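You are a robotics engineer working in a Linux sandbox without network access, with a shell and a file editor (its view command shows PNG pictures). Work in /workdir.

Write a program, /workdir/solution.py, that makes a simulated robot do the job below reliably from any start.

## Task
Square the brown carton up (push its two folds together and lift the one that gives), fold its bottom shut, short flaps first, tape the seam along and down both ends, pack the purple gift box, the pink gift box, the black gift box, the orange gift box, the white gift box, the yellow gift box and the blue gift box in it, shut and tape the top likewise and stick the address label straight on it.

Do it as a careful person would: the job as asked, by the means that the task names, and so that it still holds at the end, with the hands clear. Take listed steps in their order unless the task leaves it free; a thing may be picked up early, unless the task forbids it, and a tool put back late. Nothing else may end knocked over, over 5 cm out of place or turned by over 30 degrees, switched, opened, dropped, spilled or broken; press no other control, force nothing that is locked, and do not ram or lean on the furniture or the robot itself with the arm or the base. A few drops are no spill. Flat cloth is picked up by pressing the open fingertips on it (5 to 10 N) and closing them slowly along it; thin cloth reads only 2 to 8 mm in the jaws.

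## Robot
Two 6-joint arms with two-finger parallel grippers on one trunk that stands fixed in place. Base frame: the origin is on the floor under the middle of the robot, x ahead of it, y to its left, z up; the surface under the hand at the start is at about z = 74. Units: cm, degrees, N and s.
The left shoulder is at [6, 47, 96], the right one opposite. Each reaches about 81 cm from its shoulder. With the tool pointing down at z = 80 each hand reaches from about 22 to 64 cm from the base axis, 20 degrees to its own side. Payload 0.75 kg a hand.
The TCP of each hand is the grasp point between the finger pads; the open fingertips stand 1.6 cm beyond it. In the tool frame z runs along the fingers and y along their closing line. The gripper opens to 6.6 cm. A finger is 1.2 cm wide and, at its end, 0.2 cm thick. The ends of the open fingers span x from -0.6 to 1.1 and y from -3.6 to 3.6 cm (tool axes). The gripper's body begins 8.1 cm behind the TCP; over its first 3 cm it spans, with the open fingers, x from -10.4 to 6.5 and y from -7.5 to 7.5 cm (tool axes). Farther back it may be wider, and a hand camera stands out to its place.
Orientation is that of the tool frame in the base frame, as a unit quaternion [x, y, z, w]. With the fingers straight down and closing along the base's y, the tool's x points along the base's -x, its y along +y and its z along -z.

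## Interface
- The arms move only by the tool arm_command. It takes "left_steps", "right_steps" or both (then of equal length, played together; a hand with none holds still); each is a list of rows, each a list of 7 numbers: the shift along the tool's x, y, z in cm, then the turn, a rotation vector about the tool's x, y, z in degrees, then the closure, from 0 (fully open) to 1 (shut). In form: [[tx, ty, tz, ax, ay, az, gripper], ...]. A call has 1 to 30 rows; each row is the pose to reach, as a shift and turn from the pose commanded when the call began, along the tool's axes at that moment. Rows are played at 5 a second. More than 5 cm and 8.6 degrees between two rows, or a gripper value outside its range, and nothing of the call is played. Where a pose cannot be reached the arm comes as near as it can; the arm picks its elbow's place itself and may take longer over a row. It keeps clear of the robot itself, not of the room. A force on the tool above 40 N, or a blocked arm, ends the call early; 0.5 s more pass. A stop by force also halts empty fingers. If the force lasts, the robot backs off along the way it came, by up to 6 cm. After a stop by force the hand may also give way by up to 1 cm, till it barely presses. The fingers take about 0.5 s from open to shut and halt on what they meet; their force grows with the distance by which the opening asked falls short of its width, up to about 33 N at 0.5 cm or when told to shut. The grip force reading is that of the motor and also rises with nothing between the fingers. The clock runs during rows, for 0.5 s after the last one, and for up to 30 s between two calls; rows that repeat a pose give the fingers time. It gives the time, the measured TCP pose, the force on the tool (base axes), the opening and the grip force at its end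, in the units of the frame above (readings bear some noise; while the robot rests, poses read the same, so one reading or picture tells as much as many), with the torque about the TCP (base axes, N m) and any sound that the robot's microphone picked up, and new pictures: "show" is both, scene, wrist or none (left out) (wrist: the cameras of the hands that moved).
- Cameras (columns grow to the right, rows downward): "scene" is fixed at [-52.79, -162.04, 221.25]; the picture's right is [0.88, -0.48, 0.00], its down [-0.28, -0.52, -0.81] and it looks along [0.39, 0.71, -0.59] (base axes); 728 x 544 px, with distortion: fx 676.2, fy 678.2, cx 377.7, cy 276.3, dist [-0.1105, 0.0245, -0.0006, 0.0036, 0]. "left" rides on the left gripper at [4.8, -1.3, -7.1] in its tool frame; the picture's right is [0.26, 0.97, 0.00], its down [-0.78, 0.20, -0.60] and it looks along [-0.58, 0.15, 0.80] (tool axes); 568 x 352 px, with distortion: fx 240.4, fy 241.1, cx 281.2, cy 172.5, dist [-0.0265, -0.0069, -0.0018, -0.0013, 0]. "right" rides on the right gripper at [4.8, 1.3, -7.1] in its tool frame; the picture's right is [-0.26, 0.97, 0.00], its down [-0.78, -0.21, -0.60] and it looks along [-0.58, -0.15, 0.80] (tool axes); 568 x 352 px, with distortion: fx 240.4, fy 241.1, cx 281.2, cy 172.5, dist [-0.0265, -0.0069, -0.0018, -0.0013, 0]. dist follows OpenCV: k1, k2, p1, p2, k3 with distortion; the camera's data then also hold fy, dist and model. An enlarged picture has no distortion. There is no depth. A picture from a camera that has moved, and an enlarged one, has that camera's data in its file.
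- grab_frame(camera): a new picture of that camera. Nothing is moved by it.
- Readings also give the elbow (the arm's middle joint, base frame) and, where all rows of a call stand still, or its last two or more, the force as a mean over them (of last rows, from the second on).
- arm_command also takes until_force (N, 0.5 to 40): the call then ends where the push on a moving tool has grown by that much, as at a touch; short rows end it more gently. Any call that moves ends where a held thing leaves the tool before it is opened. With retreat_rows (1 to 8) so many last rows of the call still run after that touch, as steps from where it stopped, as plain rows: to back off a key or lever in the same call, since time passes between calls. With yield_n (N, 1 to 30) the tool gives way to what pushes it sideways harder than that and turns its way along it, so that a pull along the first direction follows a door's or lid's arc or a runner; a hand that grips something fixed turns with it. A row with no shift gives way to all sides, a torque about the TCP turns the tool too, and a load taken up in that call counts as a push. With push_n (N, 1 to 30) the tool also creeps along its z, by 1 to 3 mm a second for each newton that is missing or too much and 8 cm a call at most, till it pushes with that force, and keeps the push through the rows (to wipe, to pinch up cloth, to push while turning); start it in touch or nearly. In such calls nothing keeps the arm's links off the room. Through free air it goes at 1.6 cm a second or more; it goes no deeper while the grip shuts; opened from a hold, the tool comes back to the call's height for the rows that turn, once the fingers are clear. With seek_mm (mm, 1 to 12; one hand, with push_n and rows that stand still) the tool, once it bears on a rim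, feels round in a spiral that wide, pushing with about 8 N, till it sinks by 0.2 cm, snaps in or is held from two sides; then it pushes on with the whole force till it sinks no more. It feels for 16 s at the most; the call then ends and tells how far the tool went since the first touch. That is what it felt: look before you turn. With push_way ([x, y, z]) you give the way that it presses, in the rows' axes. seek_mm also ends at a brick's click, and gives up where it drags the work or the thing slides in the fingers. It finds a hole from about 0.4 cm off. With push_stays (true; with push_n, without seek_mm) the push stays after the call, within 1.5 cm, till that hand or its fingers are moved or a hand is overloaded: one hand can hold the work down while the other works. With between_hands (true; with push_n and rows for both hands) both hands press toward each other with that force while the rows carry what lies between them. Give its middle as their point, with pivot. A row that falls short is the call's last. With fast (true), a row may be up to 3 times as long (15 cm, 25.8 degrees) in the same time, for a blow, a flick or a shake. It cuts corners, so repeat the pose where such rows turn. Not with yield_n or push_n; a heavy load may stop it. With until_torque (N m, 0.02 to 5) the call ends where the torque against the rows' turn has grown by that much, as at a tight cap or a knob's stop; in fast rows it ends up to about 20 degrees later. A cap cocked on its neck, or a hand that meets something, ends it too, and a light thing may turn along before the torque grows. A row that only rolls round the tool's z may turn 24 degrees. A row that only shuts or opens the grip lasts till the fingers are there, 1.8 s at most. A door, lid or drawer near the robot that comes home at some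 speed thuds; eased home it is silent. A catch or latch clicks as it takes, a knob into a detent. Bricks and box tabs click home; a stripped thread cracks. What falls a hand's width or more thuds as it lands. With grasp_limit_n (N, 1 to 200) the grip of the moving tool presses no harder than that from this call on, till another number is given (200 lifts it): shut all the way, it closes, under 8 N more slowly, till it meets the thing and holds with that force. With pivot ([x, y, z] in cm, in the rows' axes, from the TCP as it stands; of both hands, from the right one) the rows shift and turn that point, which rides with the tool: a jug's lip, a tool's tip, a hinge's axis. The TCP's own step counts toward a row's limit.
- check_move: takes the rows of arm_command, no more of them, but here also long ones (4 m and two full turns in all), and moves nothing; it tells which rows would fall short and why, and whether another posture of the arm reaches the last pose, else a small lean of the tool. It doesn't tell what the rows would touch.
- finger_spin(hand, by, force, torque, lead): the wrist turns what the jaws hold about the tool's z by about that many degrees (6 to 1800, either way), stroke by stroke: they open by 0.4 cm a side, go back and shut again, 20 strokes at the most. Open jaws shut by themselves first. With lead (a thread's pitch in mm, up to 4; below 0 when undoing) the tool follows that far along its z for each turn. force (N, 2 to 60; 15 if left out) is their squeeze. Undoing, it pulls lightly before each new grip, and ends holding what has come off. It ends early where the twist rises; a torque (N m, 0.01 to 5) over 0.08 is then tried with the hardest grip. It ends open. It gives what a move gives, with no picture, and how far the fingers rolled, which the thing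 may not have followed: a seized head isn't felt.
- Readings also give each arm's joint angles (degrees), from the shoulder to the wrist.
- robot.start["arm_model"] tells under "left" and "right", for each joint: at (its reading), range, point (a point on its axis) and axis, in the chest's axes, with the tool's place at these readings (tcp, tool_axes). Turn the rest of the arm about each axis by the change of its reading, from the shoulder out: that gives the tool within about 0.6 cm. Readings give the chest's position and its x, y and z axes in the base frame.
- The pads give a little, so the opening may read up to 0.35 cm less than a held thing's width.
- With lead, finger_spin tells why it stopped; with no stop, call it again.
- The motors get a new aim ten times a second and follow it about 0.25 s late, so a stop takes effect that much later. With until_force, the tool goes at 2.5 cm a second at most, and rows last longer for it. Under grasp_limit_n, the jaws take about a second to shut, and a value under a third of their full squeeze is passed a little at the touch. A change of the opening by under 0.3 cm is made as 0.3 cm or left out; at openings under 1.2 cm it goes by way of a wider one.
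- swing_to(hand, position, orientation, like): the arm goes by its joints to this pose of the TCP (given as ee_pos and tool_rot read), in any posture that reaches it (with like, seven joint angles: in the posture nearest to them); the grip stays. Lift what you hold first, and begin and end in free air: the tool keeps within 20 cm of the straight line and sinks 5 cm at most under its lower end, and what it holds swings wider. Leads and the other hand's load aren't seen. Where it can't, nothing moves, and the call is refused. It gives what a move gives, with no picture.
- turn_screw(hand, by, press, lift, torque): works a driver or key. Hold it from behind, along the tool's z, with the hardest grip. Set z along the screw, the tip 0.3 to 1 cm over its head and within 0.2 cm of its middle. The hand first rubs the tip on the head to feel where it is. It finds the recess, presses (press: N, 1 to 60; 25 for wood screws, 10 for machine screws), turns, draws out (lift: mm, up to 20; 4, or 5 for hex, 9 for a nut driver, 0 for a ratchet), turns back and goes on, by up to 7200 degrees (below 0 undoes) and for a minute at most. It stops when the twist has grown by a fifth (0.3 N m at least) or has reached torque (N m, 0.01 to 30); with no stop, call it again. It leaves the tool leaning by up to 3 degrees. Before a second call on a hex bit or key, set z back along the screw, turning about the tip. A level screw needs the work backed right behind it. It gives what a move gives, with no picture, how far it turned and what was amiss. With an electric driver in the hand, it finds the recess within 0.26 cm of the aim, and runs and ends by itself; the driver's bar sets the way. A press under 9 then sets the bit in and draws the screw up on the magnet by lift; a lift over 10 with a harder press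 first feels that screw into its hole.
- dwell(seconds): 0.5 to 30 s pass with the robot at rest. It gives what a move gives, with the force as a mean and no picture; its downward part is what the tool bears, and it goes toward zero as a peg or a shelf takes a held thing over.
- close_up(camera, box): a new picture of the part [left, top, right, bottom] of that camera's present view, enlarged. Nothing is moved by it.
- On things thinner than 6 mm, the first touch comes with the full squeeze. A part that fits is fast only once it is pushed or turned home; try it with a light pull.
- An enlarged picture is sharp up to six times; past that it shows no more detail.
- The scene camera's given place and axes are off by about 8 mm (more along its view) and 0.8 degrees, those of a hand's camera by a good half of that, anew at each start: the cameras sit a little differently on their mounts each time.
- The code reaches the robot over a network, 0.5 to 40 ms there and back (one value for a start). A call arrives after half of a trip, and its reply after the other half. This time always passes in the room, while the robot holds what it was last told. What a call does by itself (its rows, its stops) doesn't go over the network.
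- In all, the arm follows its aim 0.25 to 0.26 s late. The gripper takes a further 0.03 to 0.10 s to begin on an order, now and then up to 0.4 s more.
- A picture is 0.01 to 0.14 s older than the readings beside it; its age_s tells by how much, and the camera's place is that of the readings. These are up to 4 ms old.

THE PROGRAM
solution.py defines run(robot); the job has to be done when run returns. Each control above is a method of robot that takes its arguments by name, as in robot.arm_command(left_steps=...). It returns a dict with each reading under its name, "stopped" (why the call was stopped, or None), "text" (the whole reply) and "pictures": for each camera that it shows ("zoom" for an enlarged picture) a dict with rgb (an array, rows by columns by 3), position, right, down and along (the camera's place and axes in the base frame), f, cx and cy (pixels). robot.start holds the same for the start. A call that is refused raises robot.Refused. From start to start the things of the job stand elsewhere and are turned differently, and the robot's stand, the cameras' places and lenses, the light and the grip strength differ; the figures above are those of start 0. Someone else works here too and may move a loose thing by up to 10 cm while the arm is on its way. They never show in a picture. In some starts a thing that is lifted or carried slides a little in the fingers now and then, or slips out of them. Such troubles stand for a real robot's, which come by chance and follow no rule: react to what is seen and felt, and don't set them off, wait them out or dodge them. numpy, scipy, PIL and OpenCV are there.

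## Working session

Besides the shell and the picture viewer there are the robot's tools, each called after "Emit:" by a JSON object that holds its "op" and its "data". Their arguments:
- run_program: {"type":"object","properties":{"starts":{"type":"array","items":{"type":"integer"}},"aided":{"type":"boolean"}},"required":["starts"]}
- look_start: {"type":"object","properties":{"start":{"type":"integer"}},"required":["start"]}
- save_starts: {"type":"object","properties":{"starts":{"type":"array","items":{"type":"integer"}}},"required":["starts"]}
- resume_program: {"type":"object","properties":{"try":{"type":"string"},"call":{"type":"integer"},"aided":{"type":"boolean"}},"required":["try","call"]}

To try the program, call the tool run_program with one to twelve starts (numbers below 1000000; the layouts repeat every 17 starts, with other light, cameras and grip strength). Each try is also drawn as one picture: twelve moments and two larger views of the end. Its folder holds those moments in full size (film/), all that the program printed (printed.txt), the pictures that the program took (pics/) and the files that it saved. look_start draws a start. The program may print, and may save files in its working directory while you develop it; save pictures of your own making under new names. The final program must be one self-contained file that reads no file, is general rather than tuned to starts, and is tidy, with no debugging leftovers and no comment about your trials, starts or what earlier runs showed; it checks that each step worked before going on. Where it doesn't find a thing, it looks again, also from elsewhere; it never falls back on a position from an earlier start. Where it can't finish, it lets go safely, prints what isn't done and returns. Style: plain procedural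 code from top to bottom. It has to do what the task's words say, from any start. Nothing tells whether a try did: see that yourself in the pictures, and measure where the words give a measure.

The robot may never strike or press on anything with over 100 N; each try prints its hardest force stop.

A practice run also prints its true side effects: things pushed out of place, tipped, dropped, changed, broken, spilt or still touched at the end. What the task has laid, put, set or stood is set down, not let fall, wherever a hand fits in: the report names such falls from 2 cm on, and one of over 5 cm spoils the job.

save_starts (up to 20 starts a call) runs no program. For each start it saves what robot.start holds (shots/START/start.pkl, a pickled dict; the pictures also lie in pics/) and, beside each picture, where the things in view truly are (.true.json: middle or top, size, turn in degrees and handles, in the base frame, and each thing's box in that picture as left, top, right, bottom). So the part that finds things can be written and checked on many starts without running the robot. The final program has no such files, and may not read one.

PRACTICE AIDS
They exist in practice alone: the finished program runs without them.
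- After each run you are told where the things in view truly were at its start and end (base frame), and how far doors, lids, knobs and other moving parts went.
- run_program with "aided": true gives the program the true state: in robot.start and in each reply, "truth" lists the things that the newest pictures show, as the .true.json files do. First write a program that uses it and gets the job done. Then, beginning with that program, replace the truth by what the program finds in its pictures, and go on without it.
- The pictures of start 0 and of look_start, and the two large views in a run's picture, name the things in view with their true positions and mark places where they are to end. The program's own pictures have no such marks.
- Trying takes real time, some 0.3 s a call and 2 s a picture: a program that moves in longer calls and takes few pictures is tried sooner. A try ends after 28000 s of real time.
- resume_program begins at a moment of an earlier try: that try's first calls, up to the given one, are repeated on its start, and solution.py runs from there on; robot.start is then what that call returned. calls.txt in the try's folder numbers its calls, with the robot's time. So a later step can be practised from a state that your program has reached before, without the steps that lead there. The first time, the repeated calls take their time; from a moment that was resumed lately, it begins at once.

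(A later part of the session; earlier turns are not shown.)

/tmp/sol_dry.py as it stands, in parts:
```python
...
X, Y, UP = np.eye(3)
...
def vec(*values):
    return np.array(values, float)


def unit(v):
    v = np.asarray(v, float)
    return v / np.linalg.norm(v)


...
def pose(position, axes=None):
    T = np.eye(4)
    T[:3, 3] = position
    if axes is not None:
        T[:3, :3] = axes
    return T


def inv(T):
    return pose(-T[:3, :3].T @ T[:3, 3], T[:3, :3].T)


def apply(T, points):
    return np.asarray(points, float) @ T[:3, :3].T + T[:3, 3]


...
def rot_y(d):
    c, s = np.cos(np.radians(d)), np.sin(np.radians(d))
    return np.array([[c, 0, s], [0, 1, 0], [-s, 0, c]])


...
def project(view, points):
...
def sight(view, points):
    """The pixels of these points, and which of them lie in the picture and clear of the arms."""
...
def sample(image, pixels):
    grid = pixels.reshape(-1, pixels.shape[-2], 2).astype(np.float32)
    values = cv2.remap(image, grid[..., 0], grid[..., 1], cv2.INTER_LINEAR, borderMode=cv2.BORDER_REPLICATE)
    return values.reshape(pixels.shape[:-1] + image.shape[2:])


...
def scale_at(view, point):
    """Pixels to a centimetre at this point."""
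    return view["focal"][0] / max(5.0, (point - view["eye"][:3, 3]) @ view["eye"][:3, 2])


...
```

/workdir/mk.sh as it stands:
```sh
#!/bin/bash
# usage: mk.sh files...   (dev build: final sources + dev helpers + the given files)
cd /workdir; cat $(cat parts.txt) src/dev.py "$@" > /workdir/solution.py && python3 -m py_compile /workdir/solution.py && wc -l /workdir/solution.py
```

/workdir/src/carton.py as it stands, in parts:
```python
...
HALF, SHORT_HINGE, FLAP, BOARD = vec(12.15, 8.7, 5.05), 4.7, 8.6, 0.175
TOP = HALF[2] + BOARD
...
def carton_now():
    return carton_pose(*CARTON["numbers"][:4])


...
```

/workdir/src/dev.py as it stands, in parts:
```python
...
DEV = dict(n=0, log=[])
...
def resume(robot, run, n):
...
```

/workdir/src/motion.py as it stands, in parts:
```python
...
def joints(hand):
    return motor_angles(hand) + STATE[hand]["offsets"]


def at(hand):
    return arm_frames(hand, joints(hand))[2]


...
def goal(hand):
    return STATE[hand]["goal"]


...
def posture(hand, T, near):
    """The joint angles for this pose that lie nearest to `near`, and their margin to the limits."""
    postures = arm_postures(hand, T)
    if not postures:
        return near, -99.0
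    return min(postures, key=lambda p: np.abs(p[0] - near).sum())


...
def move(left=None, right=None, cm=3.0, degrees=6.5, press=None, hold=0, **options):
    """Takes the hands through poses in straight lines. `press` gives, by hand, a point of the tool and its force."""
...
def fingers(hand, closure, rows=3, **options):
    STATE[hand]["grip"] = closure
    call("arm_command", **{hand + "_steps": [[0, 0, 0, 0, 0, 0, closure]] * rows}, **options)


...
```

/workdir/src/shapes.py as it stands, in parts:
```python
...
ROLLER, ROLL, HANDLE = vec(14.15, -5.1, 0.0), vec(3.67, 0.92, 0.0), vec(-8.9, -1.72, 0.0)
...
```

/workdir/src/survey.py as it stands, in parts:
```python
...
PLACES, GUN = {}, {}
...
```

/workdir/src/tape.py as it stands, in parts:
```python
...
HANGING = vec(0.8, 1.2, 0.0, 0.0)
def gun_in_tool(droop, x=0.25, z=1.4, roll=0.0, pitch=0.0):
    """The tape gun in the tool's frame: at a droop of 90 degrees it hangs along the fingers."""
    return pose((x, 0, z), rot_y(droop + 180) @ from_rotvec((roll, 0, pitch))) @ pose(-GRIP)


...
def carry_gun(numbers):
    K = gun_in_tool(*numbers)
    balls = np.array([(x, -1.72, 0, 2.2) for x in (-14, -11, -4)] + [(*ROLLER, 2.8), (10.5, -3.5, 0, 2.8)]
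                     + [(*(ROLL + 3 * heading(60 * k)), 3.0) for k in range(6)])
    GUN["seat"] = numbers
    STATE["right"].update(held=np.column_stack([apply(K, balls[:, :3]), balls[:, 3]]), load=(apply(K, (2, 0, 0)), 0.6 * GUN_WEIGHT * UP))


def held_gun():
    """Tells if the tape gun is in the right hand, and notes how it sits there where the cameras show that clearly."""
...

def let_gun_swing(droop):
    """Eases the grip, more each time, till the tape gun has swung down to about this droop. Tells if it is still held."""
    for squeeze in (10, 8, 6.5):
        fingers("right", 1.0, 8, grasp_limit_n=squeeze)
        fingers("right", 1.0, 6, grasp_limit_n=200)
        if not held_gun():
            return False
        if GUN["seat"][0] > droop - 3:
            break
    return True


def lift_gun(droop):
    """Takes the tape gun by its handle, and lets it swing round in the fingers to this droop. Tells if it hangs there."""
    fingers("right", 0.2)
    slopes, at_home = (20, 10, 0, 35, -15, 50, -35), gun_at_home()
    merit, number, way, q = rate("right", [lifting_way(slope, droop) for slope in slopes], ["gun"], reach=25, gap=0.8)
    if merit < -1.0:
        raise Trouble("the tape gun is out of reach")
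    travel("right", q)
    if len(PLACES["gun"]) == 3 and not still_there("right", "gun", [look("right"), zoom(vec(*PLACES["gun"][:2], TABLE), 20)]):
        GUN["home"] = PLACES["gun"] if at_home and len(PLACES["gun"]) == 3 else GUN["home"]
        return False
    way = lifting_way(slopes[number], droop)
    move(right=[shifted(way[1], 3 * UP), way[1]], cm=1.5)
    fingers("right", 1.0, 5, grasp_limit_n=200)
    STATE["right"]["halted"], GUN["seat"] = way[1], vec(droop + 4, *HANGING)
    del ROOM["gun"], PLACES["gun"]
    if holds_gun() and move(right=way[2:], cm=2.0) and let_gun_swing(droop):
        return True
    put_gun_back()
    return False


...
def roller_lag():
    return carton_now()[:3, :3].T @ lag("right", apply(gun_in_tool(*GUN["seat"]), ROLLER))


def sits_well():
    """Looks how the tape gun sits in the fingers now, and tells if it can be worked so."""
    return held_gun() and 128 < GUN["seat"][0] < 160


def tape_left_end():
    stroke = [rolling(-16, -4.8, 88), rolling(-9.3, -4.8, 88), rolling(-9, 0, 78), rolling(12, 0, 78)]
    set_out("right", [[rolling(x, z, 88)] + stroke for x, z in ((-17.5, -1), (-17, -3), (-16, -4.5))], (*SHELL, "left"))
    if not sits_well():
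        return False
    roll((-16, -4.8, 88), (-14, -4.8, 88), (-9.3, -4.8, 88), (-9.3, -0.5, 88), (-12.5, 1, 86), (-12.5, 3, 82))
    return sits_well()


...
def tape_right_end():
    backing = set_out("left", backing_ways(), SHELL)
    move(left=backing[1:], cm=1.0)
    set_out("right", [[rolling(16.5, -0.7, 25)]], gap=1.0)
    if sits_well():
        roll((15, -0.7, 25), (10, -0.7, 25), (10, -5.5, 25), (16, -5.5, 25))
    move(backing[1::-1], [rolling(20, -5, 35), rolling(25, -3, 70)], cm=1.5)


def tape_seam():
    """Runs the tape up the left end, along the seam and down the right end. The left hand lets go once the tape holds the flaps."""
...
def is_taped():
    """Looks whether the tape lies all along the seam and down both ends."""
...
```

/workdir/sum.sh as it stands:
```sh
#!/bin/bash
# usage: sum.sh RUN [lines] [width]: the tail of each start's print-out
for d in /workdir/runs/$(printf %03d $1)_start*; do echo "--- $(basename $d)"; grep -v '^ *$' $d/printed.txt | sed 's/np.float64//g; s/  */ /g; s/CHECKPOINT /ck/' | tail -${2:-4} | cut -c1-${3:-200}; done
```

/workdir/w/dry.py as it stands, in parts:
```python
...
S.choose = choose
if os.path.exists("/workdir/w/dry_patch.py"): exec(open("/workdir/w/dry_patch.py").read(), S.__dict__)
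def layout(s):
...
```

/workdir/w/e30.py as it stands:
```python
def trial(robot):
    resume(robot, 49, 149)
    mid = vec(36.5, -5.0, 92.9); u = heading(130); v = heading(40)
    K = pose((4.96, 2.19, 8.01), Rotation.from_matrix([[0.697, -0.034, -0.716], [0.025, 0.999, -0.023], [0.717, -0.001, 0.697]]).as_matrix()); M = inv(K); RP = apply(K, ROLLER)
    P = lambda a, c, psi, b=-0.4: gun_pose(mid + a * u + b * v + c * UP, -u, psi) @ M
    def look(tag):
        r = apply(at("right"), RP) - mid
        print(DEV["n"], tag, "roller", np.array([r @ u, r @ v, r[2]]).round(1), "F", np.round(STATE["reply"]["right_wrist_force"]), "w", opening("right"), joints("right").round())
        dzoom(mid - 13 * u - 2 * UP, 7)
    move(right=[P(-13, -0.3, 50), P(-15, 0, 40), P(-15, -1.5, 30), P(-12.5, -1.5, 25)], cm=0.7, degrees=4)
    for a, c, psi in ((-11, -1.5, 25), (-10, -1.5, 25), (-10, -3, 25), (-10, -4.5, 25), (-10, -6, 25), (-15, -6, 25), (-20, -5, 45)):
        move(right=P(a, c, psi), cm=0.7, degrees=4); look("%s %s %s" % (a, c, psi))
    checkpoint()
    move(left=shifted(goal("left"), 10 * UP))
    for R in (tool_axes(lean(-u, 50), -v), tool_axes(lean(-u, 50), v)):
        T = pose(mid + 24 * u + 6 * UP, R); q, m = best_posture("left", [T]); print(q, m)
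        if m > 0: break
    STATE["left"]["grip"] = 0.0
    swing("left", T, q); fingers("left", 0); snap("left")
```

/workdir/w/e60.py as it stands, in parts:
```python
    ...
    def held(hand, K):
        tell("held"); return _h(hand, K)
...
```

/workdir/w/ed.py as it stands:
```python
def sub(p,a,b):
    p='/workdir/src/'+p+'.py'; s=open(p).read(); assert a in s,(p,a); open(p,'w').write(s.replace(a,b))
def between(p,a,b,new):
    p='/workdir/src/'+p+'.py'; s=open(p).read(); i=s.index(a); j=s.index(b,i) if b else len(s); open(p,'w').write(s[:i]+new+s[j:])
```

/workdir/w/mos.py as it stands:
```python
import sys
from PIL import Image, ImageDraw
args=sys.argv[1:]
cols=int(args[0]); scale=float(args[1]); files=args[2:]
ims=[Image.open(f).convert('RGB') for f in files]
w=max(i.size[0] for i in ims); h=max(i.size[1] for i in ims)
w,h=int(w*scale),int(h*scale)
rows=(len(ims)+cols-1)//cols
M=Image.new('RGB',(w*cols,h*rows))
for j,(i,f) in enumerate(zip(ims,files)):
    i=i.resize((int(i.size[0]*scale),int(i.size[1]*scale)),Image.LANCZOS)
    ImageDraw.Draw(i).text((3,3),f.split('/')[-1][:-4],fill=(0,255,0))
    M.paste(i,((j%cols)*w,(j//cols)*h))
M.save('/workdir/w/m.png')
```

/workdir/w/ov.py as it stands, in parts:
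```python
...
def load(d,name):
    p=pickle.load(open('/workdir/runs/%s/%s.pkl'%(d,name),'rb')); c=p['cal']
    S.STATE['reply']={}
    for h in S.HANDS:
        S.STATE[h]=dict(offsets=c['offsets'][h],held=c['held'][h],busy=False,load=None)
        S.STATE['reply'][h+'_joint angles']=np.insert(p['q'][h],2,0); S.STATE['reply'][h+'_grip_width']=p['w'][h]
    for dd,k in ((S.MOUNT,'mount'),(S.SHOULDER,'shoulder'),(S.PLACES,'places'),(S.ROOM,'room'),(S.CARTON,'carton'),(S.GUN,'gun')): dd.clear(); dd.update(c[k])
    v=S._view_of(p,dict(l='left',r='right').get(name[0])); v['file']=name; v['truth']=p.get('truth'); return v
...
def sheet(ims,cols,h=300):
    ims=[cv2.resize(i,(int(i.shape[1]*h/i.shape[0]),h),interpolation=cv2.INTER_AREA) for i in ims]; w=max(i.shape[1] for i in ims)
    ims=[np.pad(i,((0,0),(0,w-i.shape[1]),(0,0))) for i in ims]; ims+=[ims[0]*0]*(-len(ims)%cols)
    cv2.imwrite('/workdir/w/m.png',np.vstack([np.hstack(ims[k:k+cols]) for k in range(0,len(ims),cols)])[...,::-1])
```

Emit:
{"op": "resume_program", "data": {"try": "123_start209", "call": 138, "aided": true}}

```text
start 209: the program ran to its end; ended at 378 s after 85 calls; force stops 0; side effects: none; picture: runs/124_start209/film.png
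truly, at the start (base frame, cm): purple gift box middle [26.6, 20.2, 75.9], turned -87.0 degrees; brown carton inside top [35.2, 2.5, 82.8], turned -90.0 degrees; pink gift box middle [24.4, 28.7, 75.9], turned 148.0 degrees; black gift box middle [58.2, 0.0, 75.9], turned -158.0 degrees; orange gift box middle [38.0, 39.8, 75.9], turned -177.0 degrees; white gift box middle [43.0, -51.0, 75.9], turned -14.0 degrees; yellow gift box middle [32.4, -56.6, 75.9], turned 162.0 degrees; blue gift box middle [55.4, -55.3, 75.9], turned 118.0 degrees; address label middle [51.2, 26.0, 81.5], turned -90.0 degrees; brown carton left bottom flap middle [30.7, 6.0, 74.9], turned to 0.0 degrees (shut 90.0, open 0.0); brown carton left wall middle [39.7, 6.0, 74.9], turned to 2.0 degrees (shut 90.0, open 0.0); brown carton front bottom flap middle [30.3, 2.5, 74.2], turned to 0.0 degrees (shut 90.0, open 0.0); brown carton left top flap middle [48.7, 6.0, 74.9], turned to 0.0 degrees (shut 90.0, open 0.0); brown carton back bottom flap middle [30.3, -14.5, 75.2], turned to 0.0 degrees (shut 90.0, open 0.0); brown carton right bottom flap middle [30.7, -18.0, 74.5], turned to -0.0 degrees (shut 90.0, open 0.0); brown carton front top flap middle [49.1, 2.5, 74.2], turned to 0.0 degrees (shut 90.0, open 0.0)
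truly, at the end (base frame, cm): brown carton middle [29.6, -8.1, 87.6], turned -48.0 degrees; purple gift box middle [26.6, 20.2, 75.9], turned -87.0 degrees; brown carton inside top [36.0, -2.3, 92.1], turned -48.0 degrees; pink gift box middle [24.4, 28.7, 75.9], turned 148.0 degrees; black gift box middle [51.6, 41.7, 75.9], turned 174.0 degrees; orange gift box middle [38.0, 39.8, 75.9], turned -177.0 degrees; white gift box middle [43.0, -51.0, 75.9], turned -14.0 degrees; yellow gift box middle [32.4, -56.6, 75.9], turned 162.0 degrees; blue gift box middle [55.4, -55.3, 75.9], turned 118.0 degrees; address label middle [51.2, 26.0, 81.5], turned -90.0 degrees; brown carton left bottom flap middle [30.8, 3.3, 91.4], turned to 101.9 degrees (shut 90.0, open 0.0); brown carton left wall middle [28.1, 6.5, 87.6], turned to 87.7 degrees (shut 90.0, open 0.0); brown carton front bottom flap middle [32.8, -5.2, 92.7], turned to 90.5 degrees (shut 90.0, open 0.0); brown carton right bottom flap middle [41.7, -8.4, 91.4], turned to 102.1 degrees (shut 90.0, open 0.0); brown carton back bottom flap middle [39.7, 0.1, 92.7], turned to 90.3 degrees (shut 90.0, open 0.0); brown carton left top flap middle [28.1, 6.5, 78.7], turned to -0.0 degrees (shut 90.0, open 0.0)
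truly, parts that move: brown carton left bottom flap turns from 90 (shut) to 0 (open) degrees: 0 at the start, 0 to 162.4 on the way, 101.9 at the end; brown carton left wall turns from 90 (shut) to 0 (open) degrees: 2 at the start, 2 to 135 on the way, 87.7 at the end; brown carton front bottom flap turns from 90 (shut) to 0 (open) degrees: 0 at the start, -1.4 to 90.6 on the way, 90.5 at the end; brown carton left top flap turns from 90 (shut) to 0 (open) degrees: 0 at the start, 0 to 0 on the way, -0 at the end; brown carton back bottom flap turns from 90 (shut) to 0 (open) degrees: 0 at the start, -4.4 to 90.6 on the way, 90.3 at the end; brown carton right bottom flap turns from 90 (shut) to 0 (open) degrees: -0 at the start, -0 to 163.4 on the way, 102.1 at the end; brown carton front top flap turns from 90 (shut) to 0 (open) degrees: 0 at the start, 0 to 0.5 on the way, 0.1 at the end; brown carton back wall turns from 90 (shut) to 0 (open) degrees: 178 at the start, 45 to 178 on the way, 92.3 at the end
```

```bash
cd /workdir && ./sum.sh 124 60 170
```

```text
--- 124_start209
gun [138.4 0.4 1.6 -0.3 -0.1] 0.4 0.25
gun [132.3 0.7 1.3 -0.3 0.1] 0.2 0.73
gun [132.2 0.7 1.3 -0.4 0.1] 0.2 0.72
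gun [132.1 0.6 1.3 -0.4 0.2] 0.2 0.76
gun [141.7 0.9 1.2 -0.1 0.2] 1.9 0.32
 163 cmd [-16. -4.8 88. ] read [-15.7 0.2 -5.2] q [ 81 34 41 -26 72 42]
 164 cmd [-14. -4.8 88. ] read [-14. 0.2 -5. ] q [ 79 30 47 -26 69 41]
 165 cmd [-9.3 -4.8 88. ] read [-11.1 0. -5. ] q [ 75 23 59 -23 62 41]
 166 cmd [-9.3 -0.5 88. ] read [-11.2 -0.1 -0.5] q [ 75 25 46 -21 72 37]
 167 cmd [-12.5 1. 86. ] read [-12.6 0.3 1.1] q [ 76 31 33 -21 79 35]
 168 cmd [-12.5 3. 82. ] read [-12.3 0.4 3. ] q [ 73 29 32 -17 79 33]
gun [132.5 0.8 1.2 -0. 0.2] 1.6 0.53
glance [ 36.6 -2.2 -50.4 1.5 90.8 90.2 106.4 107.6] 0.76
 173 cmd [-9.5 3. 78. ] read [-9.5 0.4 2.7] q [ 67 20 48 -11 70 32]
 174 cmd [-9.5 -0.6 78. -0.9] read [-9.7 0.2 1.6] q [ 68 14 61 -13 60 35]
 175 cmd [-11.1 -0.1 78. -0.9] read [-10.8 0.3 1.5] q [ 70 16 59 -14 62 36]
 176 cmd [-9.3 -0.2 78. -0.9] read [-10.1 -0.2 1.6] q [ 68 14 61 -12 61 35]
glance [ 36.6 -2.2 -50.3 2. 90.8 90.3 106.6 106.8] 0.72
 181 cmd [-9. 3. 78.] read [-9.2 0.5 3.5] q [ 67 19 49 -11 69 32]
 182 cmd [-9. -0.6 78. -0.9] read [-9.1 0.1 1.5] q [ 67 13 62 -12 60 35]
 183 cmd [-8.9 -0.2 78. -0.9] read [-9.1 -0.2 1.6] q [ 67 13 62 -12 61 34]
 184 cmd [-5.8 -0.1 78. -0.9] read [-6.5 -0.2 1.4] q [64 11 66 -9 59 31]
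 185 cmd [-0.3 -0.3 78. -0.9] read [-1.1 -0. 1.5] q [56 6 72 -3 56 22]
 186 cmd [ 4.8 -0.2 78. -0.9] read [ 3.9 -0.1 1.4] q [49 4 75 4 55 14]
 187 cmd [ 9.9 -0.3 78. -0.9] read [ 9.2 -0.2 1.4] q [41 3 77 10 56 4]
 188 cmd [12.3 -0.3 78. -0.9] read [11.9 -0.2 1.4] q [37 3 77 13 57 0]
 189 cmd [12 4 78] read [11.8 0.3 4.1] q [38 8 63 11 66 2]
glance [ 36.5 -2.2 -50.4 2.1 90.6 93.2 106.6 106.5] 0.65
gun [131.6 0.8 1.3 0.3 -1. ] 0.8 0.66
 200 cmd [15. -0.7 25. ] read [14.9 0.5 -0.4] q [ -1 34 69 75 83 -29]
 201 cmd [10. -0.7 25. ] read [11.6 0.8 -1. ] q [ 3 28 80 76 77 -34]
 202 cmd [10. -5.5 25. ] read [11.3 0.8 -5.3] q [ 3 31 84 78 75 -41]
 203 cmd [16. -5.5 25. ] read [15.8 0.5 -4.8] q [ -2 38 71 76 82 -35]
gun [129.5 1.3 1.5 -0.4 -2.1] 0.4 0.34
inspect [ 36.8 -2.6 -48.2 2.2 88.7 87.2 106.5 107.1] [(0.55)]
tape [0.54 0.53 0.54 0.55 0.54 0.52 0.51 0.52 0. 0. 0.19 0.25]
tape [0.54 0.53 0.54 0.55 0.54 0.52 0.51 0.52 0.39 0.29 0.19 0.25]
True
```

```bash
cd /workdir && python3 - <<'E'
import sys; sys.path.insert(0,'/workdir/w')
from ed import *
between('tape','def let_gun_swing(droop):','def lift_gun(droop):','''def let_gun_swing(droop):
    """Eases the grip, so that the tape gun swings down to this droop; if it falls short, again with the hand turned further.
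    Tells if it is still held."""
    for attempt in range(2):
        fingers("right", 1.0, 8, grasp_limit_n=10)
        fingers("right", 1.0, 6, grasp_limit_n=200)
        if not held_gun():
            return False
        short = min(droop + 2 - GUN["seat"][0], 15)
        further = goal("right") @ pose((0, 0, 0), rot_y(-short))
        if attempt or short < 5 or posture("right", further, joints("right"))[1] < 0 or not move(right=further):
            return True
        carry_gun(vec(droop + 2, *HANGING))


''')
sub('tape','''    roll((-16, -4.8, 88), (-14, -4.8, 88), (-9.3, -4.8, 88), (-9.3, -0.5, 88), (-12.5, 1, 86), (-12.5, 3, 82))
''','''    roll((-16, -4.8, 88), (-14, -4.8, 88), (-9.3, -4.8, 88))
    pressed = -9.3 + np.clip(roller_lag()[0] + 2.2, 0, 1.2)
    roll((pressed, -4.8, 88))
    roll((pressed, -0.5, 88), (-12.5, 1, 86), (-12.5, 3, 82))
''')
sub('tape','''        roll((15, -0.7, 25), (10, -0.7, 25), (10, -5.5, 25), (16, -5.5, 25))
''','''        roll((15, -0.7, 25), (10, -0.7, 25))
        pressed = 10 + np.clip(roller_lag()[0] - 2.0, -1.2, 0)
        roll((pressed, -0.7, 25), (pressed, -5.8, 25))
        roll((16, -5.8, 25))
''')
sub('tape','128 < GUN["seat"][0] < 160','124 < GUN["seat"][0] < 160')
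E
cat > w/e71.py <<'E'
_roll = roll
def roll(*places):
    _roll(*places); p = places[-1]; C = inv(carton_now()); K0 = gun_in_tool(*GUN["seat"])
    if p[1] < -0.65 and len(p) == 3: print("  ", DEV["n"], "cmd", np.round(p, 1), "read", (apply(C @ at("right") @ K0, ROLLER) - TOP * UP).round(1))
def trial(robot):
    resume(robot, 123, CK)
    tape_seam()
    print(is_taped())
E
echo "CK=138" > w/ck.py; ./mk.sh w/ck.py w/e71.py; grep "^== [49]" runs/123_start208/printed.txt runs/123_start201/printed.txt
```

```text
2681 /workdir/solution.py
runs/123_start208/printed.txt:== 4 fold_long_flaps t=254 CHECKPOINT 150
runs/123_start208/printed.txt:== 9 fold_top_flaps t=739 CHECKPOINT 445
runs/123_start201/printed.txt:== 4 fold_long_flaps t=280 CHECKPOINT 162
runs/123_start201/printed.txt:== 9 fold_top_flaps t=917 CHECKPOINT 569
```

Emit:
{"op": "resume_program", "data": {"try": "123_start209", "call": 138, "aided": true}}

```text
start 209: the program ran to its end; ended at 383 s after 84 calls; force stops 0; side effects: none; picture: runs/125_start209/film.png
truly, at the start (base frame, cm): purple gift box middle [26.6, 20.2, 75.9], turned -87.0 degrees; brown carton inside top [35.2, 2.5, 82.8], turned -90.0 degrees; pink gift box middle [24.4, 28.7, 75.9], turned 148.0 degrees; black gift box middle [58.2, 0.0, 75.9], turned -158.0 degrees; orange gift box middle [38.0, 39.8, 75.9], turned -177.0 degrees; white gift box middle [43.0, -51.0, 75.9], turned -14.0 degrees; yellow gift box middle [32.4, -56.6, 75.9], turned 162.0 degrees; blue gift box middle [55.4, -55.3, 75.9], turned 118.0 degrees; address label middle [51.2, 26.0, 81.5], turned -90.0 degrees; brown carton left bottom flap middle [30.7, 6.0, 74.9], turned to 0.0 degrees (shut 90.0, open 0.0); brown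 carton left wall middle [39.7, 6.0, 74.9], turned to 2.0 degrees (shut 90.0, open 0.0); brown carton front bottom flap middle [30.3, 2.5, 74.2], turned to 0.0 degrees (shut 90.0, open 0.0); brown carton left top flap middle [48.7, 6.0, 74.9], turned to 0.0 degrees (shut 90.0, open 0.0); brown carton back bottom flap middle [30.3, -14.5, 75.2], turned to 0.0 degrees (shut 90.0, open 0.0); brown carton right bottom flap middle [30.7, -18.0, 74.5], turned to -0.0 degrees (shut 90.0, open 0.0); brown carton front top flap middle [49.1, 2.5, 74.2], turned to 0.0 degrees (shut 90.0, open 0.0)
truly, at the end (base frame, cm): brown carton middle [29.3, -8.0, 87.6], turned -48.0 degrees; purple gift box middle [26.6, 20.2, 75.9], turned -87.0 degrees; brown carton inside top [35.8, -2.3, 92.1], turned -48.0 degrees; pink gift box middle [24.4, 28.7, 75.9], turned 148.0 degrees; black gift box middle [51.6, 41.7, 75.9], turned 174.0 degrees; orange gift box middle [38.0, 39.8, 75.9], turned -177.0 degrees; white gift box middle [43.0, -51.0, 75.9], turned -14.0 degrees; yellow gift box middle [32.4, -56.6, 75.9], turned 162.0 degrees; blue gift box middle [55.4, -55.3, 75.9], turned 118.0 degrees; address label middle [51.2, 26.0, 81.5], turned -90.0 degrees; brown carton front bottom flap middle [32.5, -5.2, 92.7], turned to 90.5 degrees (shut 90.0, open 0.0); brown carton right wall middle [44.1, -11.7, 87.6], turned to 87.7 degrees (shut 90.0, open 0.0); brown carton back bottom flap middle [39.5, 0.1, 92.7], turned to 90.4 degrees (shut 90.0, open 0.0); brown carton left wall middle [28.0, 6.6, 87.6], turned to 87.7 degrees (shut 90.0, open 0.0); brown carton right bottom flap middle [41.4, -8.4, 91.4], turned to 102.2 degrees (shut 90.0, open 0.0); red tape gun middle [43.1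, -37.4, 76.9], turned 3.0 degrees
truly, parts that move: brown carton left bottom flap turns from 90 (shut) to 0 (open) degrees: 0 at the start, 0 to 103 on the way, 102 at the end; brown carton left wall turns from 90 (shut) to 0 (open) degrees: 2 at the start, 2 to 87.7 on the way, 87.7 at the end; brown carton front bottom flap turns from 90 (shut) to 0 (open) degrees: 0 at the start, 0 to 90.6 on the way, 90.5 at the end; brown carton left top flap turns from 90 (shut) to 0 (open) degrees: 0 at the start, 0 to 0 on the way, -0 at the end; brown carton back bottom flap turns from 90 (shut) to 0 (open) degrees: 0 at the start, 0 to 90.4 on the way, 90.4 at the end; brown carton right bottom flap turns from 90 (shut) to 0 (open) degrees: -0 at the start, -0 to 102.8 on the way, 102.2 at the end; brown carton front top flap turns from 90 (shut) to 0 (open) degrees: 0 at the start, 0 to 1.5 on the way, 1.3 at the end; brown carton right wall turns from 90 (shut) to 0 (open) degrees: 87.7 at the start, 87.7 to 87.7 on the way, 87.7 at the end
```

```bash
cd /workdir && ./sum.sh 125 60 170
```

```text
--- 125_start209
gun [144.6 0.4 1.3 0. -0.4] 0.4 0.17
gun [130.1 0.7 1.2 -0.4 0.1] 0.2 0.7
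gun [137.6 0.8 1.2 -0.4 0.5] 0.2 0.73
gun [138. 1. 1.1 -0.1 0. ] 1.1 0.52
 162 cmd [-9.3 -4.8 88. ] read [-11.1 0.1 -5. ]
 163 cmd [-8.9 -4.8 88. ] read [-10.9 -0. -4.9]
gun [138.7 0.8 1.2 -0. 0.2] 1.9 0.24
glance [ 36.6 -2.2 -50.4 1.5 90.8 90.2 106.3 107.6] 0.77
glance [ 36.5 -2.2 -50.5 2.1 90.8 90.2 106.6 106.3] 0.71
glance [ 36.5 -2.3 -50.4 2.1 90.2 92.6 106.6 107. ] 0.69
gun [139. 0.8 1.3 0.1 -0.5] 0.9 0.38
 194 cmd [10. -0.7 25. ] read [11.3 0.7 -0.8]
 195 cmd [ 9.3 -5.8 25. ] read [11. 1.5 -4.7]
 196 cmd [16. -5.8 25. ] read [15.9 0.5 -5.2]
gun [140.3 1. 1.1 -0.3 -0.6] 0.6 0.23
inspect [ 36.6 -2.5 -48.7 1.9 88.2 88.9 106.5 107.3] [(0.56)]
tape [0.53 0.53 0.53 0.54 0.54 0.52 0.51 0.51 0. 0. 0.24 0.05]
tape [0.53 0.53 0.53 0.54 0.54 0.52 0.51 0.51 0.42 0.34 0.24 0.05]
tape [0.53 0.53 0.53 0.54 0.54 0.52 0.51 0.51 0.42 0.34 0.24 0.09]
tape [0.53 0.53 0.53 0.54 0.54 0.52 0.51 0.51 0.42 0.34 0.24 0.09]
tape [0.53 0.53 0.53 0.54 0.54 0.52 0.51 0.51 0.42 0.34 0.24 0.09]
True
```

```bash
cd /workdir/runs/125_start209 && ls [lrz]2*.png | tr '\n' ' '; python3 /workdir/w/mos.py 2 1.2 $(ls r2*.png | tail -3) $(ls z2*.png | tail -1)
```

```text
l208.png l214.png l218.png r205.png r211.png r216.png r220.png r222.png z206.png z212.png 
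```

View /workdir/w/m.png

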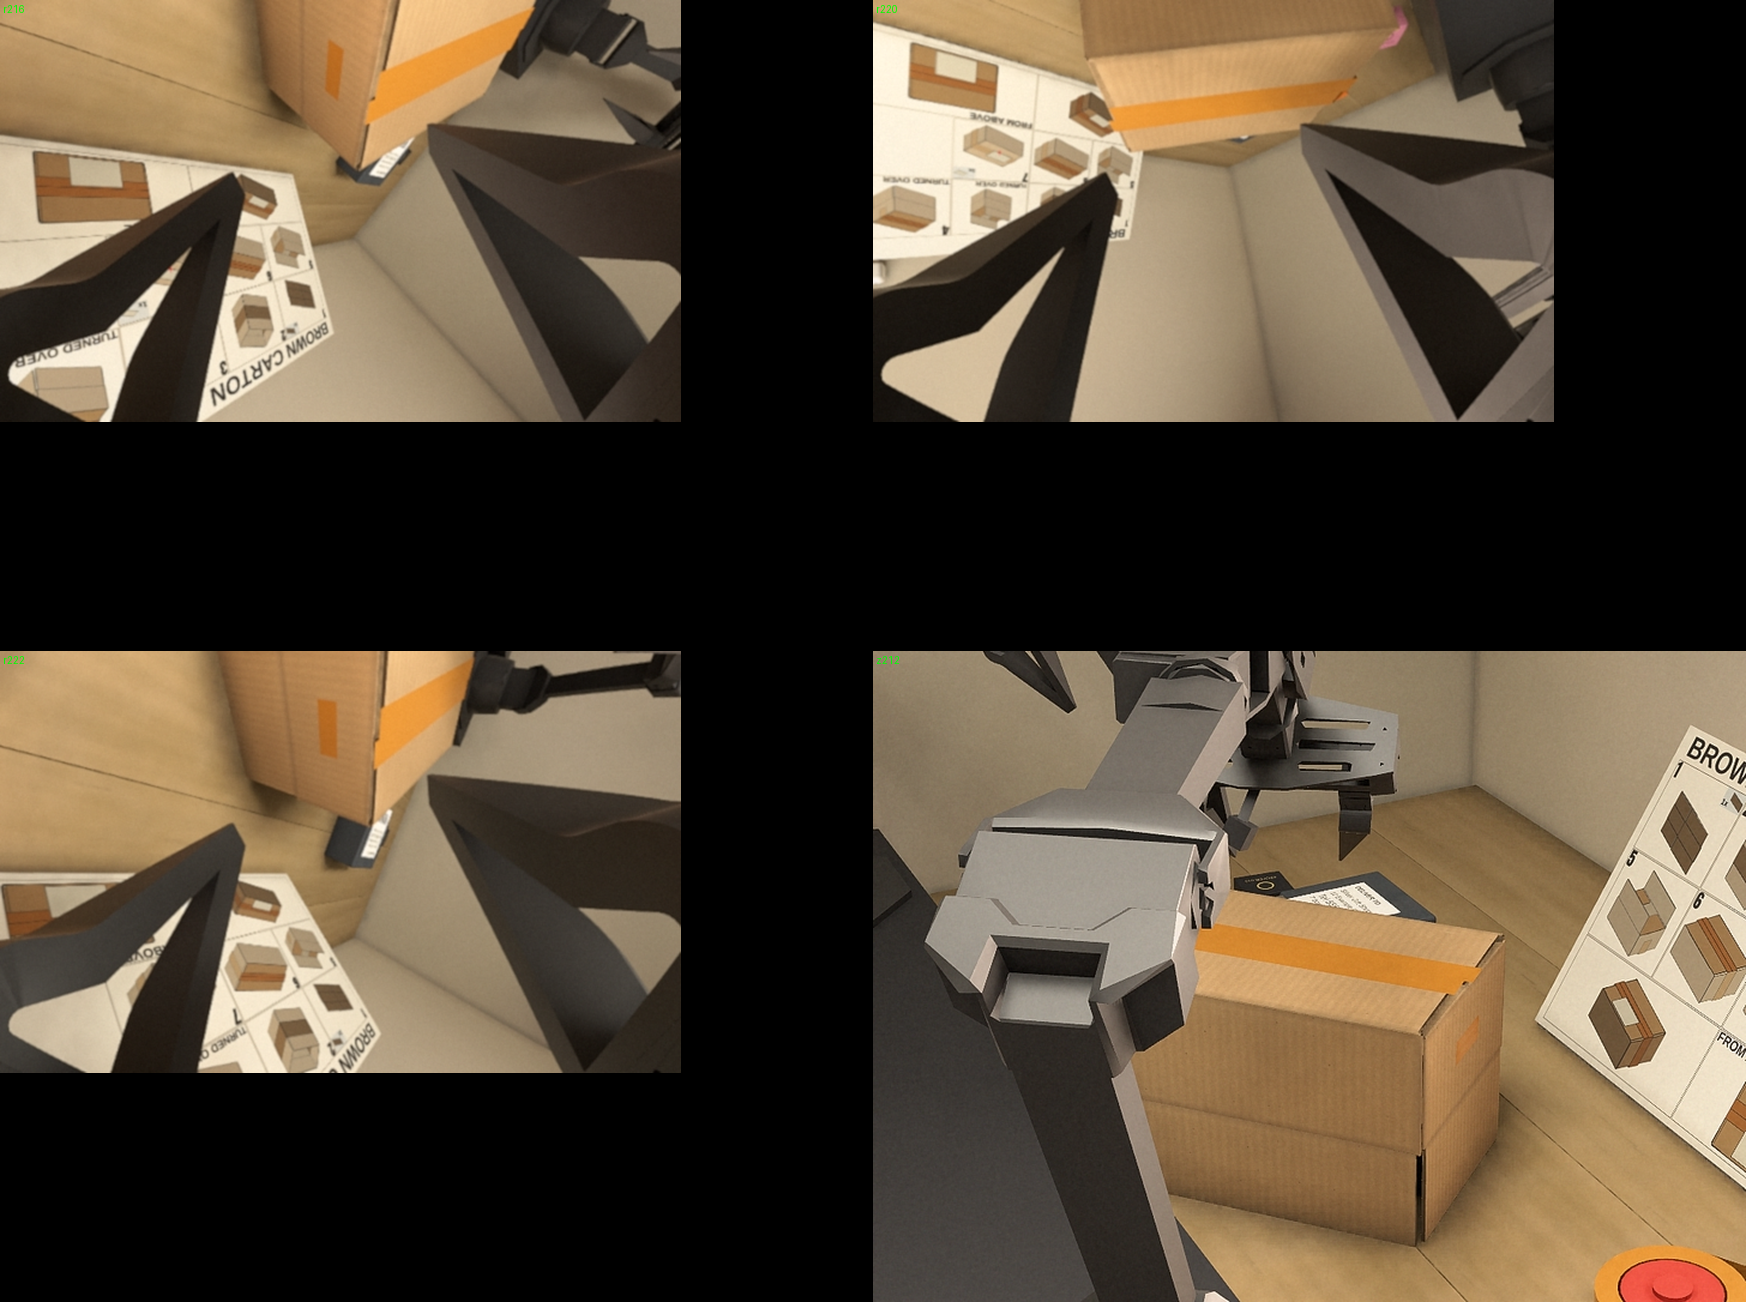

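```bash
cd /workdir && cat src/vision.py; cat w/ov.py; cat w/mos.py
```

```text
# ---------------------------------------------------------------- pictures and solids

MOUNT = {}


def view_of(picture, hand=None):
    """A picture with its camera, and how far off the arms are in each part of it."""
    view = dict(rgb=picture["rgb"], tone=np.sqrt(cv2.GaussianBlur(picture["rgb"].astype(np.float32), (0, 0), 0.7)), hand=hand,
                given=pose(picture["position"], np.column_stack([picture["right"], picture["down"], picture["along"]])),
                focal=vec(picture["f"], picture.get("fy", picture["f"])), centre=vec(picture["cx"], picture["cy"]),
                dist=np.asarray(picture.get("dist", np.zeros(5)), float), motors=hand and motor_angles(hand))
    view["eye"] = eye_of(view)
    balls = np.vstack([arm_balls(side, joints(side)) for side in HANDS])
    centres, grid = balls[:, :3] - view["eye"][:3, 3], np.indices(view["rgb"][::4, ::4].shape[:2])[::-1]
    ranges = np.linalg.norm(centres, axis=1)
    ahead = rays(view, grid.reshape(2, -1).T * 4 + 1.5) @ centres.T
    hit = (ahead > 0) & (ranges ** 2 - ahead ** 2 < balls[:, 3] ** 2) & (ranges > balls[:, 3] + 2.5)
    view["arms"] = np.where(hit, ahead, 999).min(1).reshape(grid.shape[1:])
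    return view


def eye_of(view):
    """Where the camera of this view truly was, as far as is known."""
    hand = view["hand"]
    if hand is None:
        return MOUNT["scene"] @ view["given"]
    return arm_frames(hand, view["motors"] + STATE[hand]["offsets"])[2] @ MOUNT[hand]


def mount_cameras():
    MOUNT["scene"] = np.eye(4)
    for hand in HANDS:
        s = SIDE[hand]
        MOUNT[hand] = pose((4.8, -1.3 * s, -7.1), tool_axes((-0.576, 0.153 * s, 0.803), (-0.776, 0.205 * s, -0.596)))


def project(view, points):
    local = apply(inv(view["eye"]), np.atleast_2d(points))
    x, y = np.clip(local[:, :2] / np.maximum(local[:, 2:], 0.1), -1.7, 1.7).T
    k1, k2, p1, p2, k3 = view["dist"]
    r2 = x * x + y * y
    gain = 1 + r2 * (k1 + r2 * (k2 + r2 * k3))
    bent = np.column_stack([x * gain + 2 * p1 * x * y + p2 * (r2 + 2 * x * x), y * gain + p1 * (r2 + 2 * y * y) + 2 * p2 * x * y])
    return bent * view["focal"] + view["centre"]


def rays(view, pixels):
    matrix = np.array([[view["focal"][0], 0, view["centre"][0]], [0, view["focal"][1], view["centre"][1]], [0, 0, 1]])
    flat = cv2.undistortPoints(np.asarray(pixels, float).reshape(-1, 1, 2), matrix, view["dist"])[:, 0]
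    lines = np.column_stack([flat, np.ones(len(flat))]) @ view["eye"][:3, :3].T
    return lines / np.linalg.norm(lines, axis=1)[:, None]


def sight(view, points):
    """The pixels of these points, and which of them lie in the picture and clear of the arms."""
    pixels, offsets = project(view, points), np.atleast_2d(points) - view["eye"][:3, 3]
    size = vec(*view["rgb"].shape[1::-1])
    inside = (pixels > 3).all(1) & (pixels < size - 4).all(1) & (offsets @ view["eye"][:3, 2] > 1)
    pixels = pixels * inside[:, None]
    return pixels, inside & (np.linalg.norm(offsets, axis=1) < view["arms"][pixels[:, 1].astype(int) // 4, pixels[:, 0].astype(int) // 4])


def sample(image, pixels):
    grid = pixels.reshape(-1, pixels.shape[-2], 2).astype(np.float32)
    values = cv2.remap(image, grid[..., 0], grid[..., 1], cv2.INTER_LINEAR, borderMode=cv2.BORDER_REPLICATE)
    return values.reshape(pixels.shape[:-1] + image.shape[2:])


def faces_of(solid):
    """Outward normals and offsets: the sides, then the lower and the upper face."""
    low, high = solid
    cap = np.cross(low[1] - low[0], low[2] - low[1])
    normals = np.vstack([np.cross(np.roll(low, -1, 0) - low, high - low), -cap, cap])
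    normals /= np.linalg.norm(normals, axis=1)[:, None]
    return normals, (normals * np.vstack([low, low[0], high[0]])).sum(1)


def hidden(points, eye, solids, skin=0.06):
    """Which points lie behind these solids."""
    out = np.zeros(len(points), bool)
    for solid in solids:
        normals, offsets = faces_of(solid)
        start, rate = normals @ eye - offsets + skin, (points - eye) @ normals.T
        cross = -start / np.where(np.abs(rate) < 1e-9, 1e-9, rate)
        enter = np.where(rate < 0, cross, 0).max(1)
        out |= np.maximum(enter, 0) < np.where(rate >= 0, cross, 1).min(1).clip(max=1)
    return out


def edge_marks(solids, view, spacing, others=()):
    """Marks along the edges that show: the two corners (counted through all solids) that each lies between, and how far along."""
    eye, marks, first = view["eye"][:3, 3], [], 0
    for solid in solids:
        normals, offsets = faces_of(solid)
        seen, k = normals @ eye > offsets, solid.shape[1]
        for i in range(k):
            j = (i + 1) % k
            for a, b, shows in ((i, j, seen[i] or seen[k]), (k + i, k + j, seen[i] or seen[k + 1]),
                                (j, k + j, seen[i] != seen[j] if k > 8 else seen[i] or seen[j])):
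                if shows:
                    marks.append((first + a, first + b))
        first += 2 * k
    corners, pairs = corners_of(solids), np.array(marks)
    lengths = np.linalg.norm(project(view, corners[pairs[:, 0]]) - project(view, corners[pairs[:, 1]]), axis=1)
    counts = np.clip(np.round(lengths / spacing), lengths > spacing / 4, 40).astype(int)
    pairs, shares = np.repeat(pairs, counts, 0), np.concatenate([(np.arange(n) + 0.5) / max(n, 1) for n in counts])
    points = marked(corners, (pairs, shares))
    keep = ~hidden(points, eye, list(solids) + list(others))
    return pairs[keep], shares[keep]


def corners_of(solids):
    return np.concatenate([solid.reshape(-1, 3) for solid in solids])


def marked(corners, marks, further=0.0):
    pairs, shares = marks
    return corners[pairs[:, 0]] + (shares[:, None] + further) * (corners[pairs[:, 1]] - corners[pairs[:, 0]])


def edge_profiles(view, corners, marks, reach):
    """For each mark its pixel, the edge's normal there, and the colour contrast at steps along that normal."""
    pixels = project(view, marked(corners, marks))
    along = project(view, marked(corners, marks, 0.01)) - pixels
    along /= np.maximum(np.linalg.norm(along, axis=1), 1e-9)[:, None]
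    normals, steps = along[:, ::-1] * (1, -1), np.arange(-reach - 1, reach + 1.01, 0.5)
    lines = pixels[:, None] + normals[:, None] * steps[None, :, None]
    tones = sum(sample(view["tone"], lines + along[:, None] * k) for k in (-1.5, 0, 1.5)) / 3
    return pixels, normals, steps[1:-1], np.linalg.norm(tones[:, 2:] - tones[:, :-2], axis=2)


def match_edges(view, corners, marks, reach):
    """For each mark the nearest strong edge in the picture: a pixel on it, its normal and how much it counts."""
    pixels, normals, steps, contrast = edge_profiles(view, corners, marks, reach)
    peaks = (contrast[:, 1:-1] >= contrast[:, 2:]) & (contrast[:, 1:-1] >= contrast[:, :-2])
    merit = peaks * np.sqrt(contrast[:, 1:-1]) * np.exp(-0.7 * (steps[1:-1] / reach) ** 2)
    best, rows = merit.argmax(1) + 1, np.arange(len(pixels))
    before, peak, after = (contrast[rows, best + k] for k in (-1, 0, 1))
    shift = steps[best] + np.clip(0.25 * (before - after) / np.minimum(before - 2 * peak + after, -1e-6), -0.5, 0.5)
    return pixels + normals * shift[:, None], normals, np.clip((peak - 0.12) / 0.4, 0, 1) * (merit.max(1) > 0)


def improve(misses, x, start, spread, trust, widths):
    """One robust step of least squares from x, with `start` and `spread` as what is known beforehand.
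    Returns the new numbers, their standard errors and the misses that are left."""
    miss = misses(x)
    slopes = np.column_stack([(misses(x + 0.01 * step) - miss) / 0.01 for step in np.diag(spread)])
    change = np.zeros(len(x))
    for width in widths:
        weights = trust / (1 + ((miss + slopes @ change) / width) ** 2) ** 2 / 4
        stiffness = slopes.T @ (slopes * weights[:, None]) + np.eye(len(x))
        change = -np.linalg.solve(stiffness, slopes.T @ (weights * miss) + (x - start) / spread)
    return x + change * spread, np.sqrt(np.diag(np.linalg.inv(stiffness))) * spread, miss + slopes @ change


def fit_edges(views, model, start, spread, reaches=(8, 5, 3, 2), spacing=7, others=(), ties=list):
    """Moves the numbers of a model till its edges lie on those in the views. `model` gives the solids, and may move the
    views' cameras; `ties` gives further misses. Returns the numbers, their standard errors and the share of the marks that found an edge."""
    x, spread = np.array(start, float), np.asarray(spread, float)
    eyes = [view["eye"] for view in views]
    for reach in reaches:
        solids, found = model(x), []
        corners = corners_of(solids)
        for view, eye in zip(views, eyes):
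            placed = dict(view, eye=eye)
            marks = edge_marks(solids, placed, spacing, others)
            seen = sight(placed, marked(corners, marks))[1]
            if seen.any():
                marks = marks[0][seen], marks[1][seen]
                found.append((view, marks, *match_edges(placed, corners, marks, reach)))
        if not found:
            return x, spread, 0.0

        def misses(numbers):
            moved = corners_of(model(numbers))
            return np.concatenate([((project(view, marked(moved, marks)) - pixels) * normals).sum(1)
                                   for view, marks, pixels, normals, _ in found] + [ties()])

        trust = np.concatenate([item[4] for item in found] + [np.ones(len(ties()))])
        widths = np.geomspace(max(reach, 3 * np.median(np.abs(misses(x)))), max(0.7, reach / 5), 7)
        x, errors, left = improve(misses, x, start, spread, trust, widths)
        model(x)
        eyes = [view["eye"] for view in views]
    return x, errors, np.mean((np.abs(left) < 1.2) & (trust > 0.3))


def edge_maps(tone, slack):
    """How strong an edge there is within `slack` pixels, from 0 to 255, for each of eight directions across it."""
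    dx, dy = (cv2.Sobel(cv2.GaussianBlur(tone, (0, 0), 0.6), -1, *order) / 8 for order in ((1, 0), (0, 1)))
    xx, xy, yy = (np.einsum("ijk,ijk->ij", a, b) for a, b in ((dx, dx), (dx, dy), (dy, dy)))
    across = [np.sqrt(np.abs(xx * c * c + 2 * xy * c * s + yy * s * s))
              for c, s, _ in (heading(22.5 * k).tolist() for k in range(8))]
    clear = (np.maximum(across[k] - 1.5 * across[k - 4] - 0.03, 0) for k in range(8))
    kernel = cv2.getStructuringElement(cv2.MORPH_ELLIPSE, (2 * slack + 1,) * 2)
    return np.array([cv2.GaussianBlur(cv2.dilate((255 * c / (c + 0.15)).astype(np.uint8), kernel), (0, 0), 0.5 * slack + 0.3) for c in clear])


def sectors_of(along):
    return np.round(np.arctan2(along[:, 0], -along[:, 1]) / np.pi * 8).astype(int) % 8


def scale_at(view, point):
    """Pixels to a centimetre at this point."""
    return view["focal"][0] / max(5.0, (point - view["eye"][:3, 3]) @ view["eye"][:3, 2])


def edge_scores(view, maps, solids, moves, spacing, others):
    """For each of these shifts of the solids, the summed strength of the picture's edges at theirs; and the number of marks."""
    corners = corners_of(solids)
    marks = edge_marks(solids, view, spacing, others)
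    points = marked(corners, marks)
    sectors = sectors_of(project(view, marked(corners, marks, 0.01)) - project(view, points))
    pixels, seen = sight(view, (points + moves[:, None]).reshape(-1, 3))
    columns, rows = np.round(pixels).astype(int).T
    strengths = maps[np.tile(sectors, len(moves)), rows, columns] / 255
    return ((strengths - 0.2) * seen).reshape(len(moves), -1).sum(1), len(points)


def disc(reach, step):
    line = np.arange(-np.floor(reach / step), np.floor(reach / step) + 1) * step
    return np.array([(x, y, 0) for x in line for y in line if np.hypot(x, y) <= reach])


def search(views, model, guesses, reach, step=0.4, others=()):
    """Tries each guess at the model's numbers, shifted over the table within reach. Gives the best numbers and their score."""
    moves, shapes, sums, counts = disc(reach, step), [model(*guess) for guess in guesses], 0.0, 1.0
    for view in views:
        pixels = step * scale_at(view, shapes[0][0][1, 0])
        maps = edge_maps(view["tone"], int(round(pixels / 2)))
        scores = [edge_scores(view, maps, solids, moves, max(5.0, 2 * pixels), others) for solids in shapes]
        sums, counts = sums + np.array([score for score, _ in scores]), counts + np.array([[count] for _, count in scores])
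    k, m = np.unravel_index(np.argmax(sums / counts), sums.shape)
    return vec(*(guesses[k][:2] + moves[m, :2]), *guesses[k][2:]), (sums / counts)[k, m]


def varied(numbers, index, changes):
    return [numbers + change * np.eye(len(numbers))[index] for change in changes]


def nudge(numbers):
    """The pose of a shift and a rotation vector."""
    return pose(numbers[:3], from_rotvec(numbers[3:6]))


def flat_pose(x, y, yaw, z=TABLE):
    return pose((x, y, z), rot_z(yaw))
"""ov.py RUNDIR 'model code' names... : overlay of solids on saved views -> w/m.png"""
import sys,pickle,numpy as np,cv2
sys.path.insert(0,'/workdir'); import solution as S
def load(d,name):
    p=pickle.load(open('/workdir/runs/%s/%s.pkl'%(d,name),'rb')); c=p['cal']
    S.STATE['reply']={}
    for h in S.HANDS:
        S.STATE[h]=dict(offsets=c['offsets'][h],held=c['held'][h],busy=False,load=None)
        S.STATE['reply'][h+'_joint angles']=np.insert(p['q'][h],2,0); S.STATE['reply'][h+'_grip_width']=p['w'][h]
    for dd,k in ((S.MOUNT,'mount'),(S.SHOULDER,'shoulder'),(S.PLACES,'places'),(S.ROOM,'room'),(S.CARTON,'carton'),(S.GUN,'gun')): dd.clear(); dd.update(c[k])
    v=S._view_of(p,dict(l='left',r='right').get(name[0])); v['file']=name; v['truth']=p.get('truth'); return v
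def draw(v,solids,others=()):
    im=v['rgb'].copy(); c=S.corners_of(solids); m=S.edge_marks(solids,v,5,others); pts=S.marked(c,m); px,seen=S.sight(v,pts)
    for p in px[seen]: cv2.circle(im,(int(round(p[0])),int(round(p[1]))),1,(0,255,0),-1)
    cv2.putText(im,v['file'],(4,16),0,0.6,(255,255,0),2); return im
def sheet(ims,cols,h=300):
    ims=[cv2.resize(i,(int(i.shape[1]*h/i.shape[0]),h),interpolation=cv2.INTER_AREA) for i in ims]; w=max(i.shape[1] for i in ims)
    ims=[np.pad(i,((0,0),(0,w-i.shape[1]),(0,0))) for i in ims]; ims+=[ims[0]*0]*(-len(ims)%cols)
    cv2.imwrite('/workdir/w/m.png',np.vstack([np.hstack(ims[k:k+cols]) for k in range(0,len(ims),cols)])[...,::-1])
import sys
from PIL import Image, ImageDraw
args=sys.argv[1:]
cols=int(args[0]); scale=float(args[1]); files=args[2:]
ims=[Image.open(f).convert('RGB') for f in files]
w=max(i.size[0] for i in ims); h=max(i.size[1] for i in ims)
w,h=int(w*scale),int(h*scale)
rows=(len(ims)+cols-1)//cols
M=Image.new('RGB',(w*cols,h*rows))
for j,(i,f) in enumerate(zip(ims,files)):
    i=i.resize((int(i.size[0]*scale),int(i.size[1]*scale)),Image.LANCZOS)
    ImageDraw.Draw(i).text((3,3),f.split('/')[-1][:-4],fill=(0,255,0))
    M.paste(i,((j%cols)*w,(j//cols)*h))
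M.save('/workdir/w/m.png')
```

```bash
cd /workdir && cat > w/ends.py <<'E'
"""ends.py RUNDIRS... : rectified end walls after each taping -> w/m.png"""
import sys,glob,os,pickle,numpy as np,cv2
sys.path.insert(0,'/workdir/w'); import ov; from ov import S
def wall(v,C,s):
    yy,zz=np.meshgrid(np.arange(-9.5,9.5,0.1),np.arange(1.5,-8,-0.1))
    P=S.apply(C,np.stack([np.full(yy.shape,s*(S.HALF[0]+0.18)),s*yy,S.TOP+zz],-1).reshape(-1,3))
    px,seen=S.sight(v,P); n=C[:3,0]*s; d=v['eye'][:3,3]-P.mean(0)
    im=S.sample(v['rgb'],S.project(v,P).reshape(*yy.shape,2))
    return seen.mean()**2*max(0,n@S.unit(d))*min(S.scale_at(v,P.mean(0)),9),im
rows=[]
for d in sys.argv[1:]:
    d=os.path.basename(d); names=sorted((os.path.basename(f)[:-4] for f in glob.glob('/workdir/runs/%s/[lrz][0-9]*.pkl'%d)),key=lambda n:int(n[1:]))
    sessions,cur,had=[],None,False
    for n in names:
        c=pickle.load(open('/workdir/runs/%s/%s.pkl'%(d,n),'rb'))['cal']
        if 'gun' not in c['places'] and c['gun'].get('home') is not None: had,cur=True,None; continue
        if had and c['carton']['taped']: cur=[]; sessions.append(cur); had=False
        if cur is not None and not c['carton']['lying'] and len(cur)<10 and (not cur or int(n[1:])-int(cur[-1][1:])<4): cur.append(n)
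    ims=[]
    for ses in sessions:
        ov.load(d,ses[min(5,len(ses)-1)]); C=S.carton_now(); vs=[ov.load(d,n) for n in ses[2:]]
        if not vs: continue
        for s in (-1,1):
            (q,im),v=max(((wall(v,C,s),v) for v in vs),key=lambda t:t[0][0]); im=im.copy()
            for z in (0,2,4,6): cv2.line(im,(0,15+10*z),(8,15+10*z),(0,255,0))
            cv2.putText(im,'%s %s %s'%(d.split('start')[1],'LR'[s>0],v['file']),(12,90),0,0.4,(0,0,255),1); ims.append(im)
    rows+=ims
ov.sheet(rows,8,95)
E
python3 w/ends.py runs/123_start*
```

```text
(no output)
```

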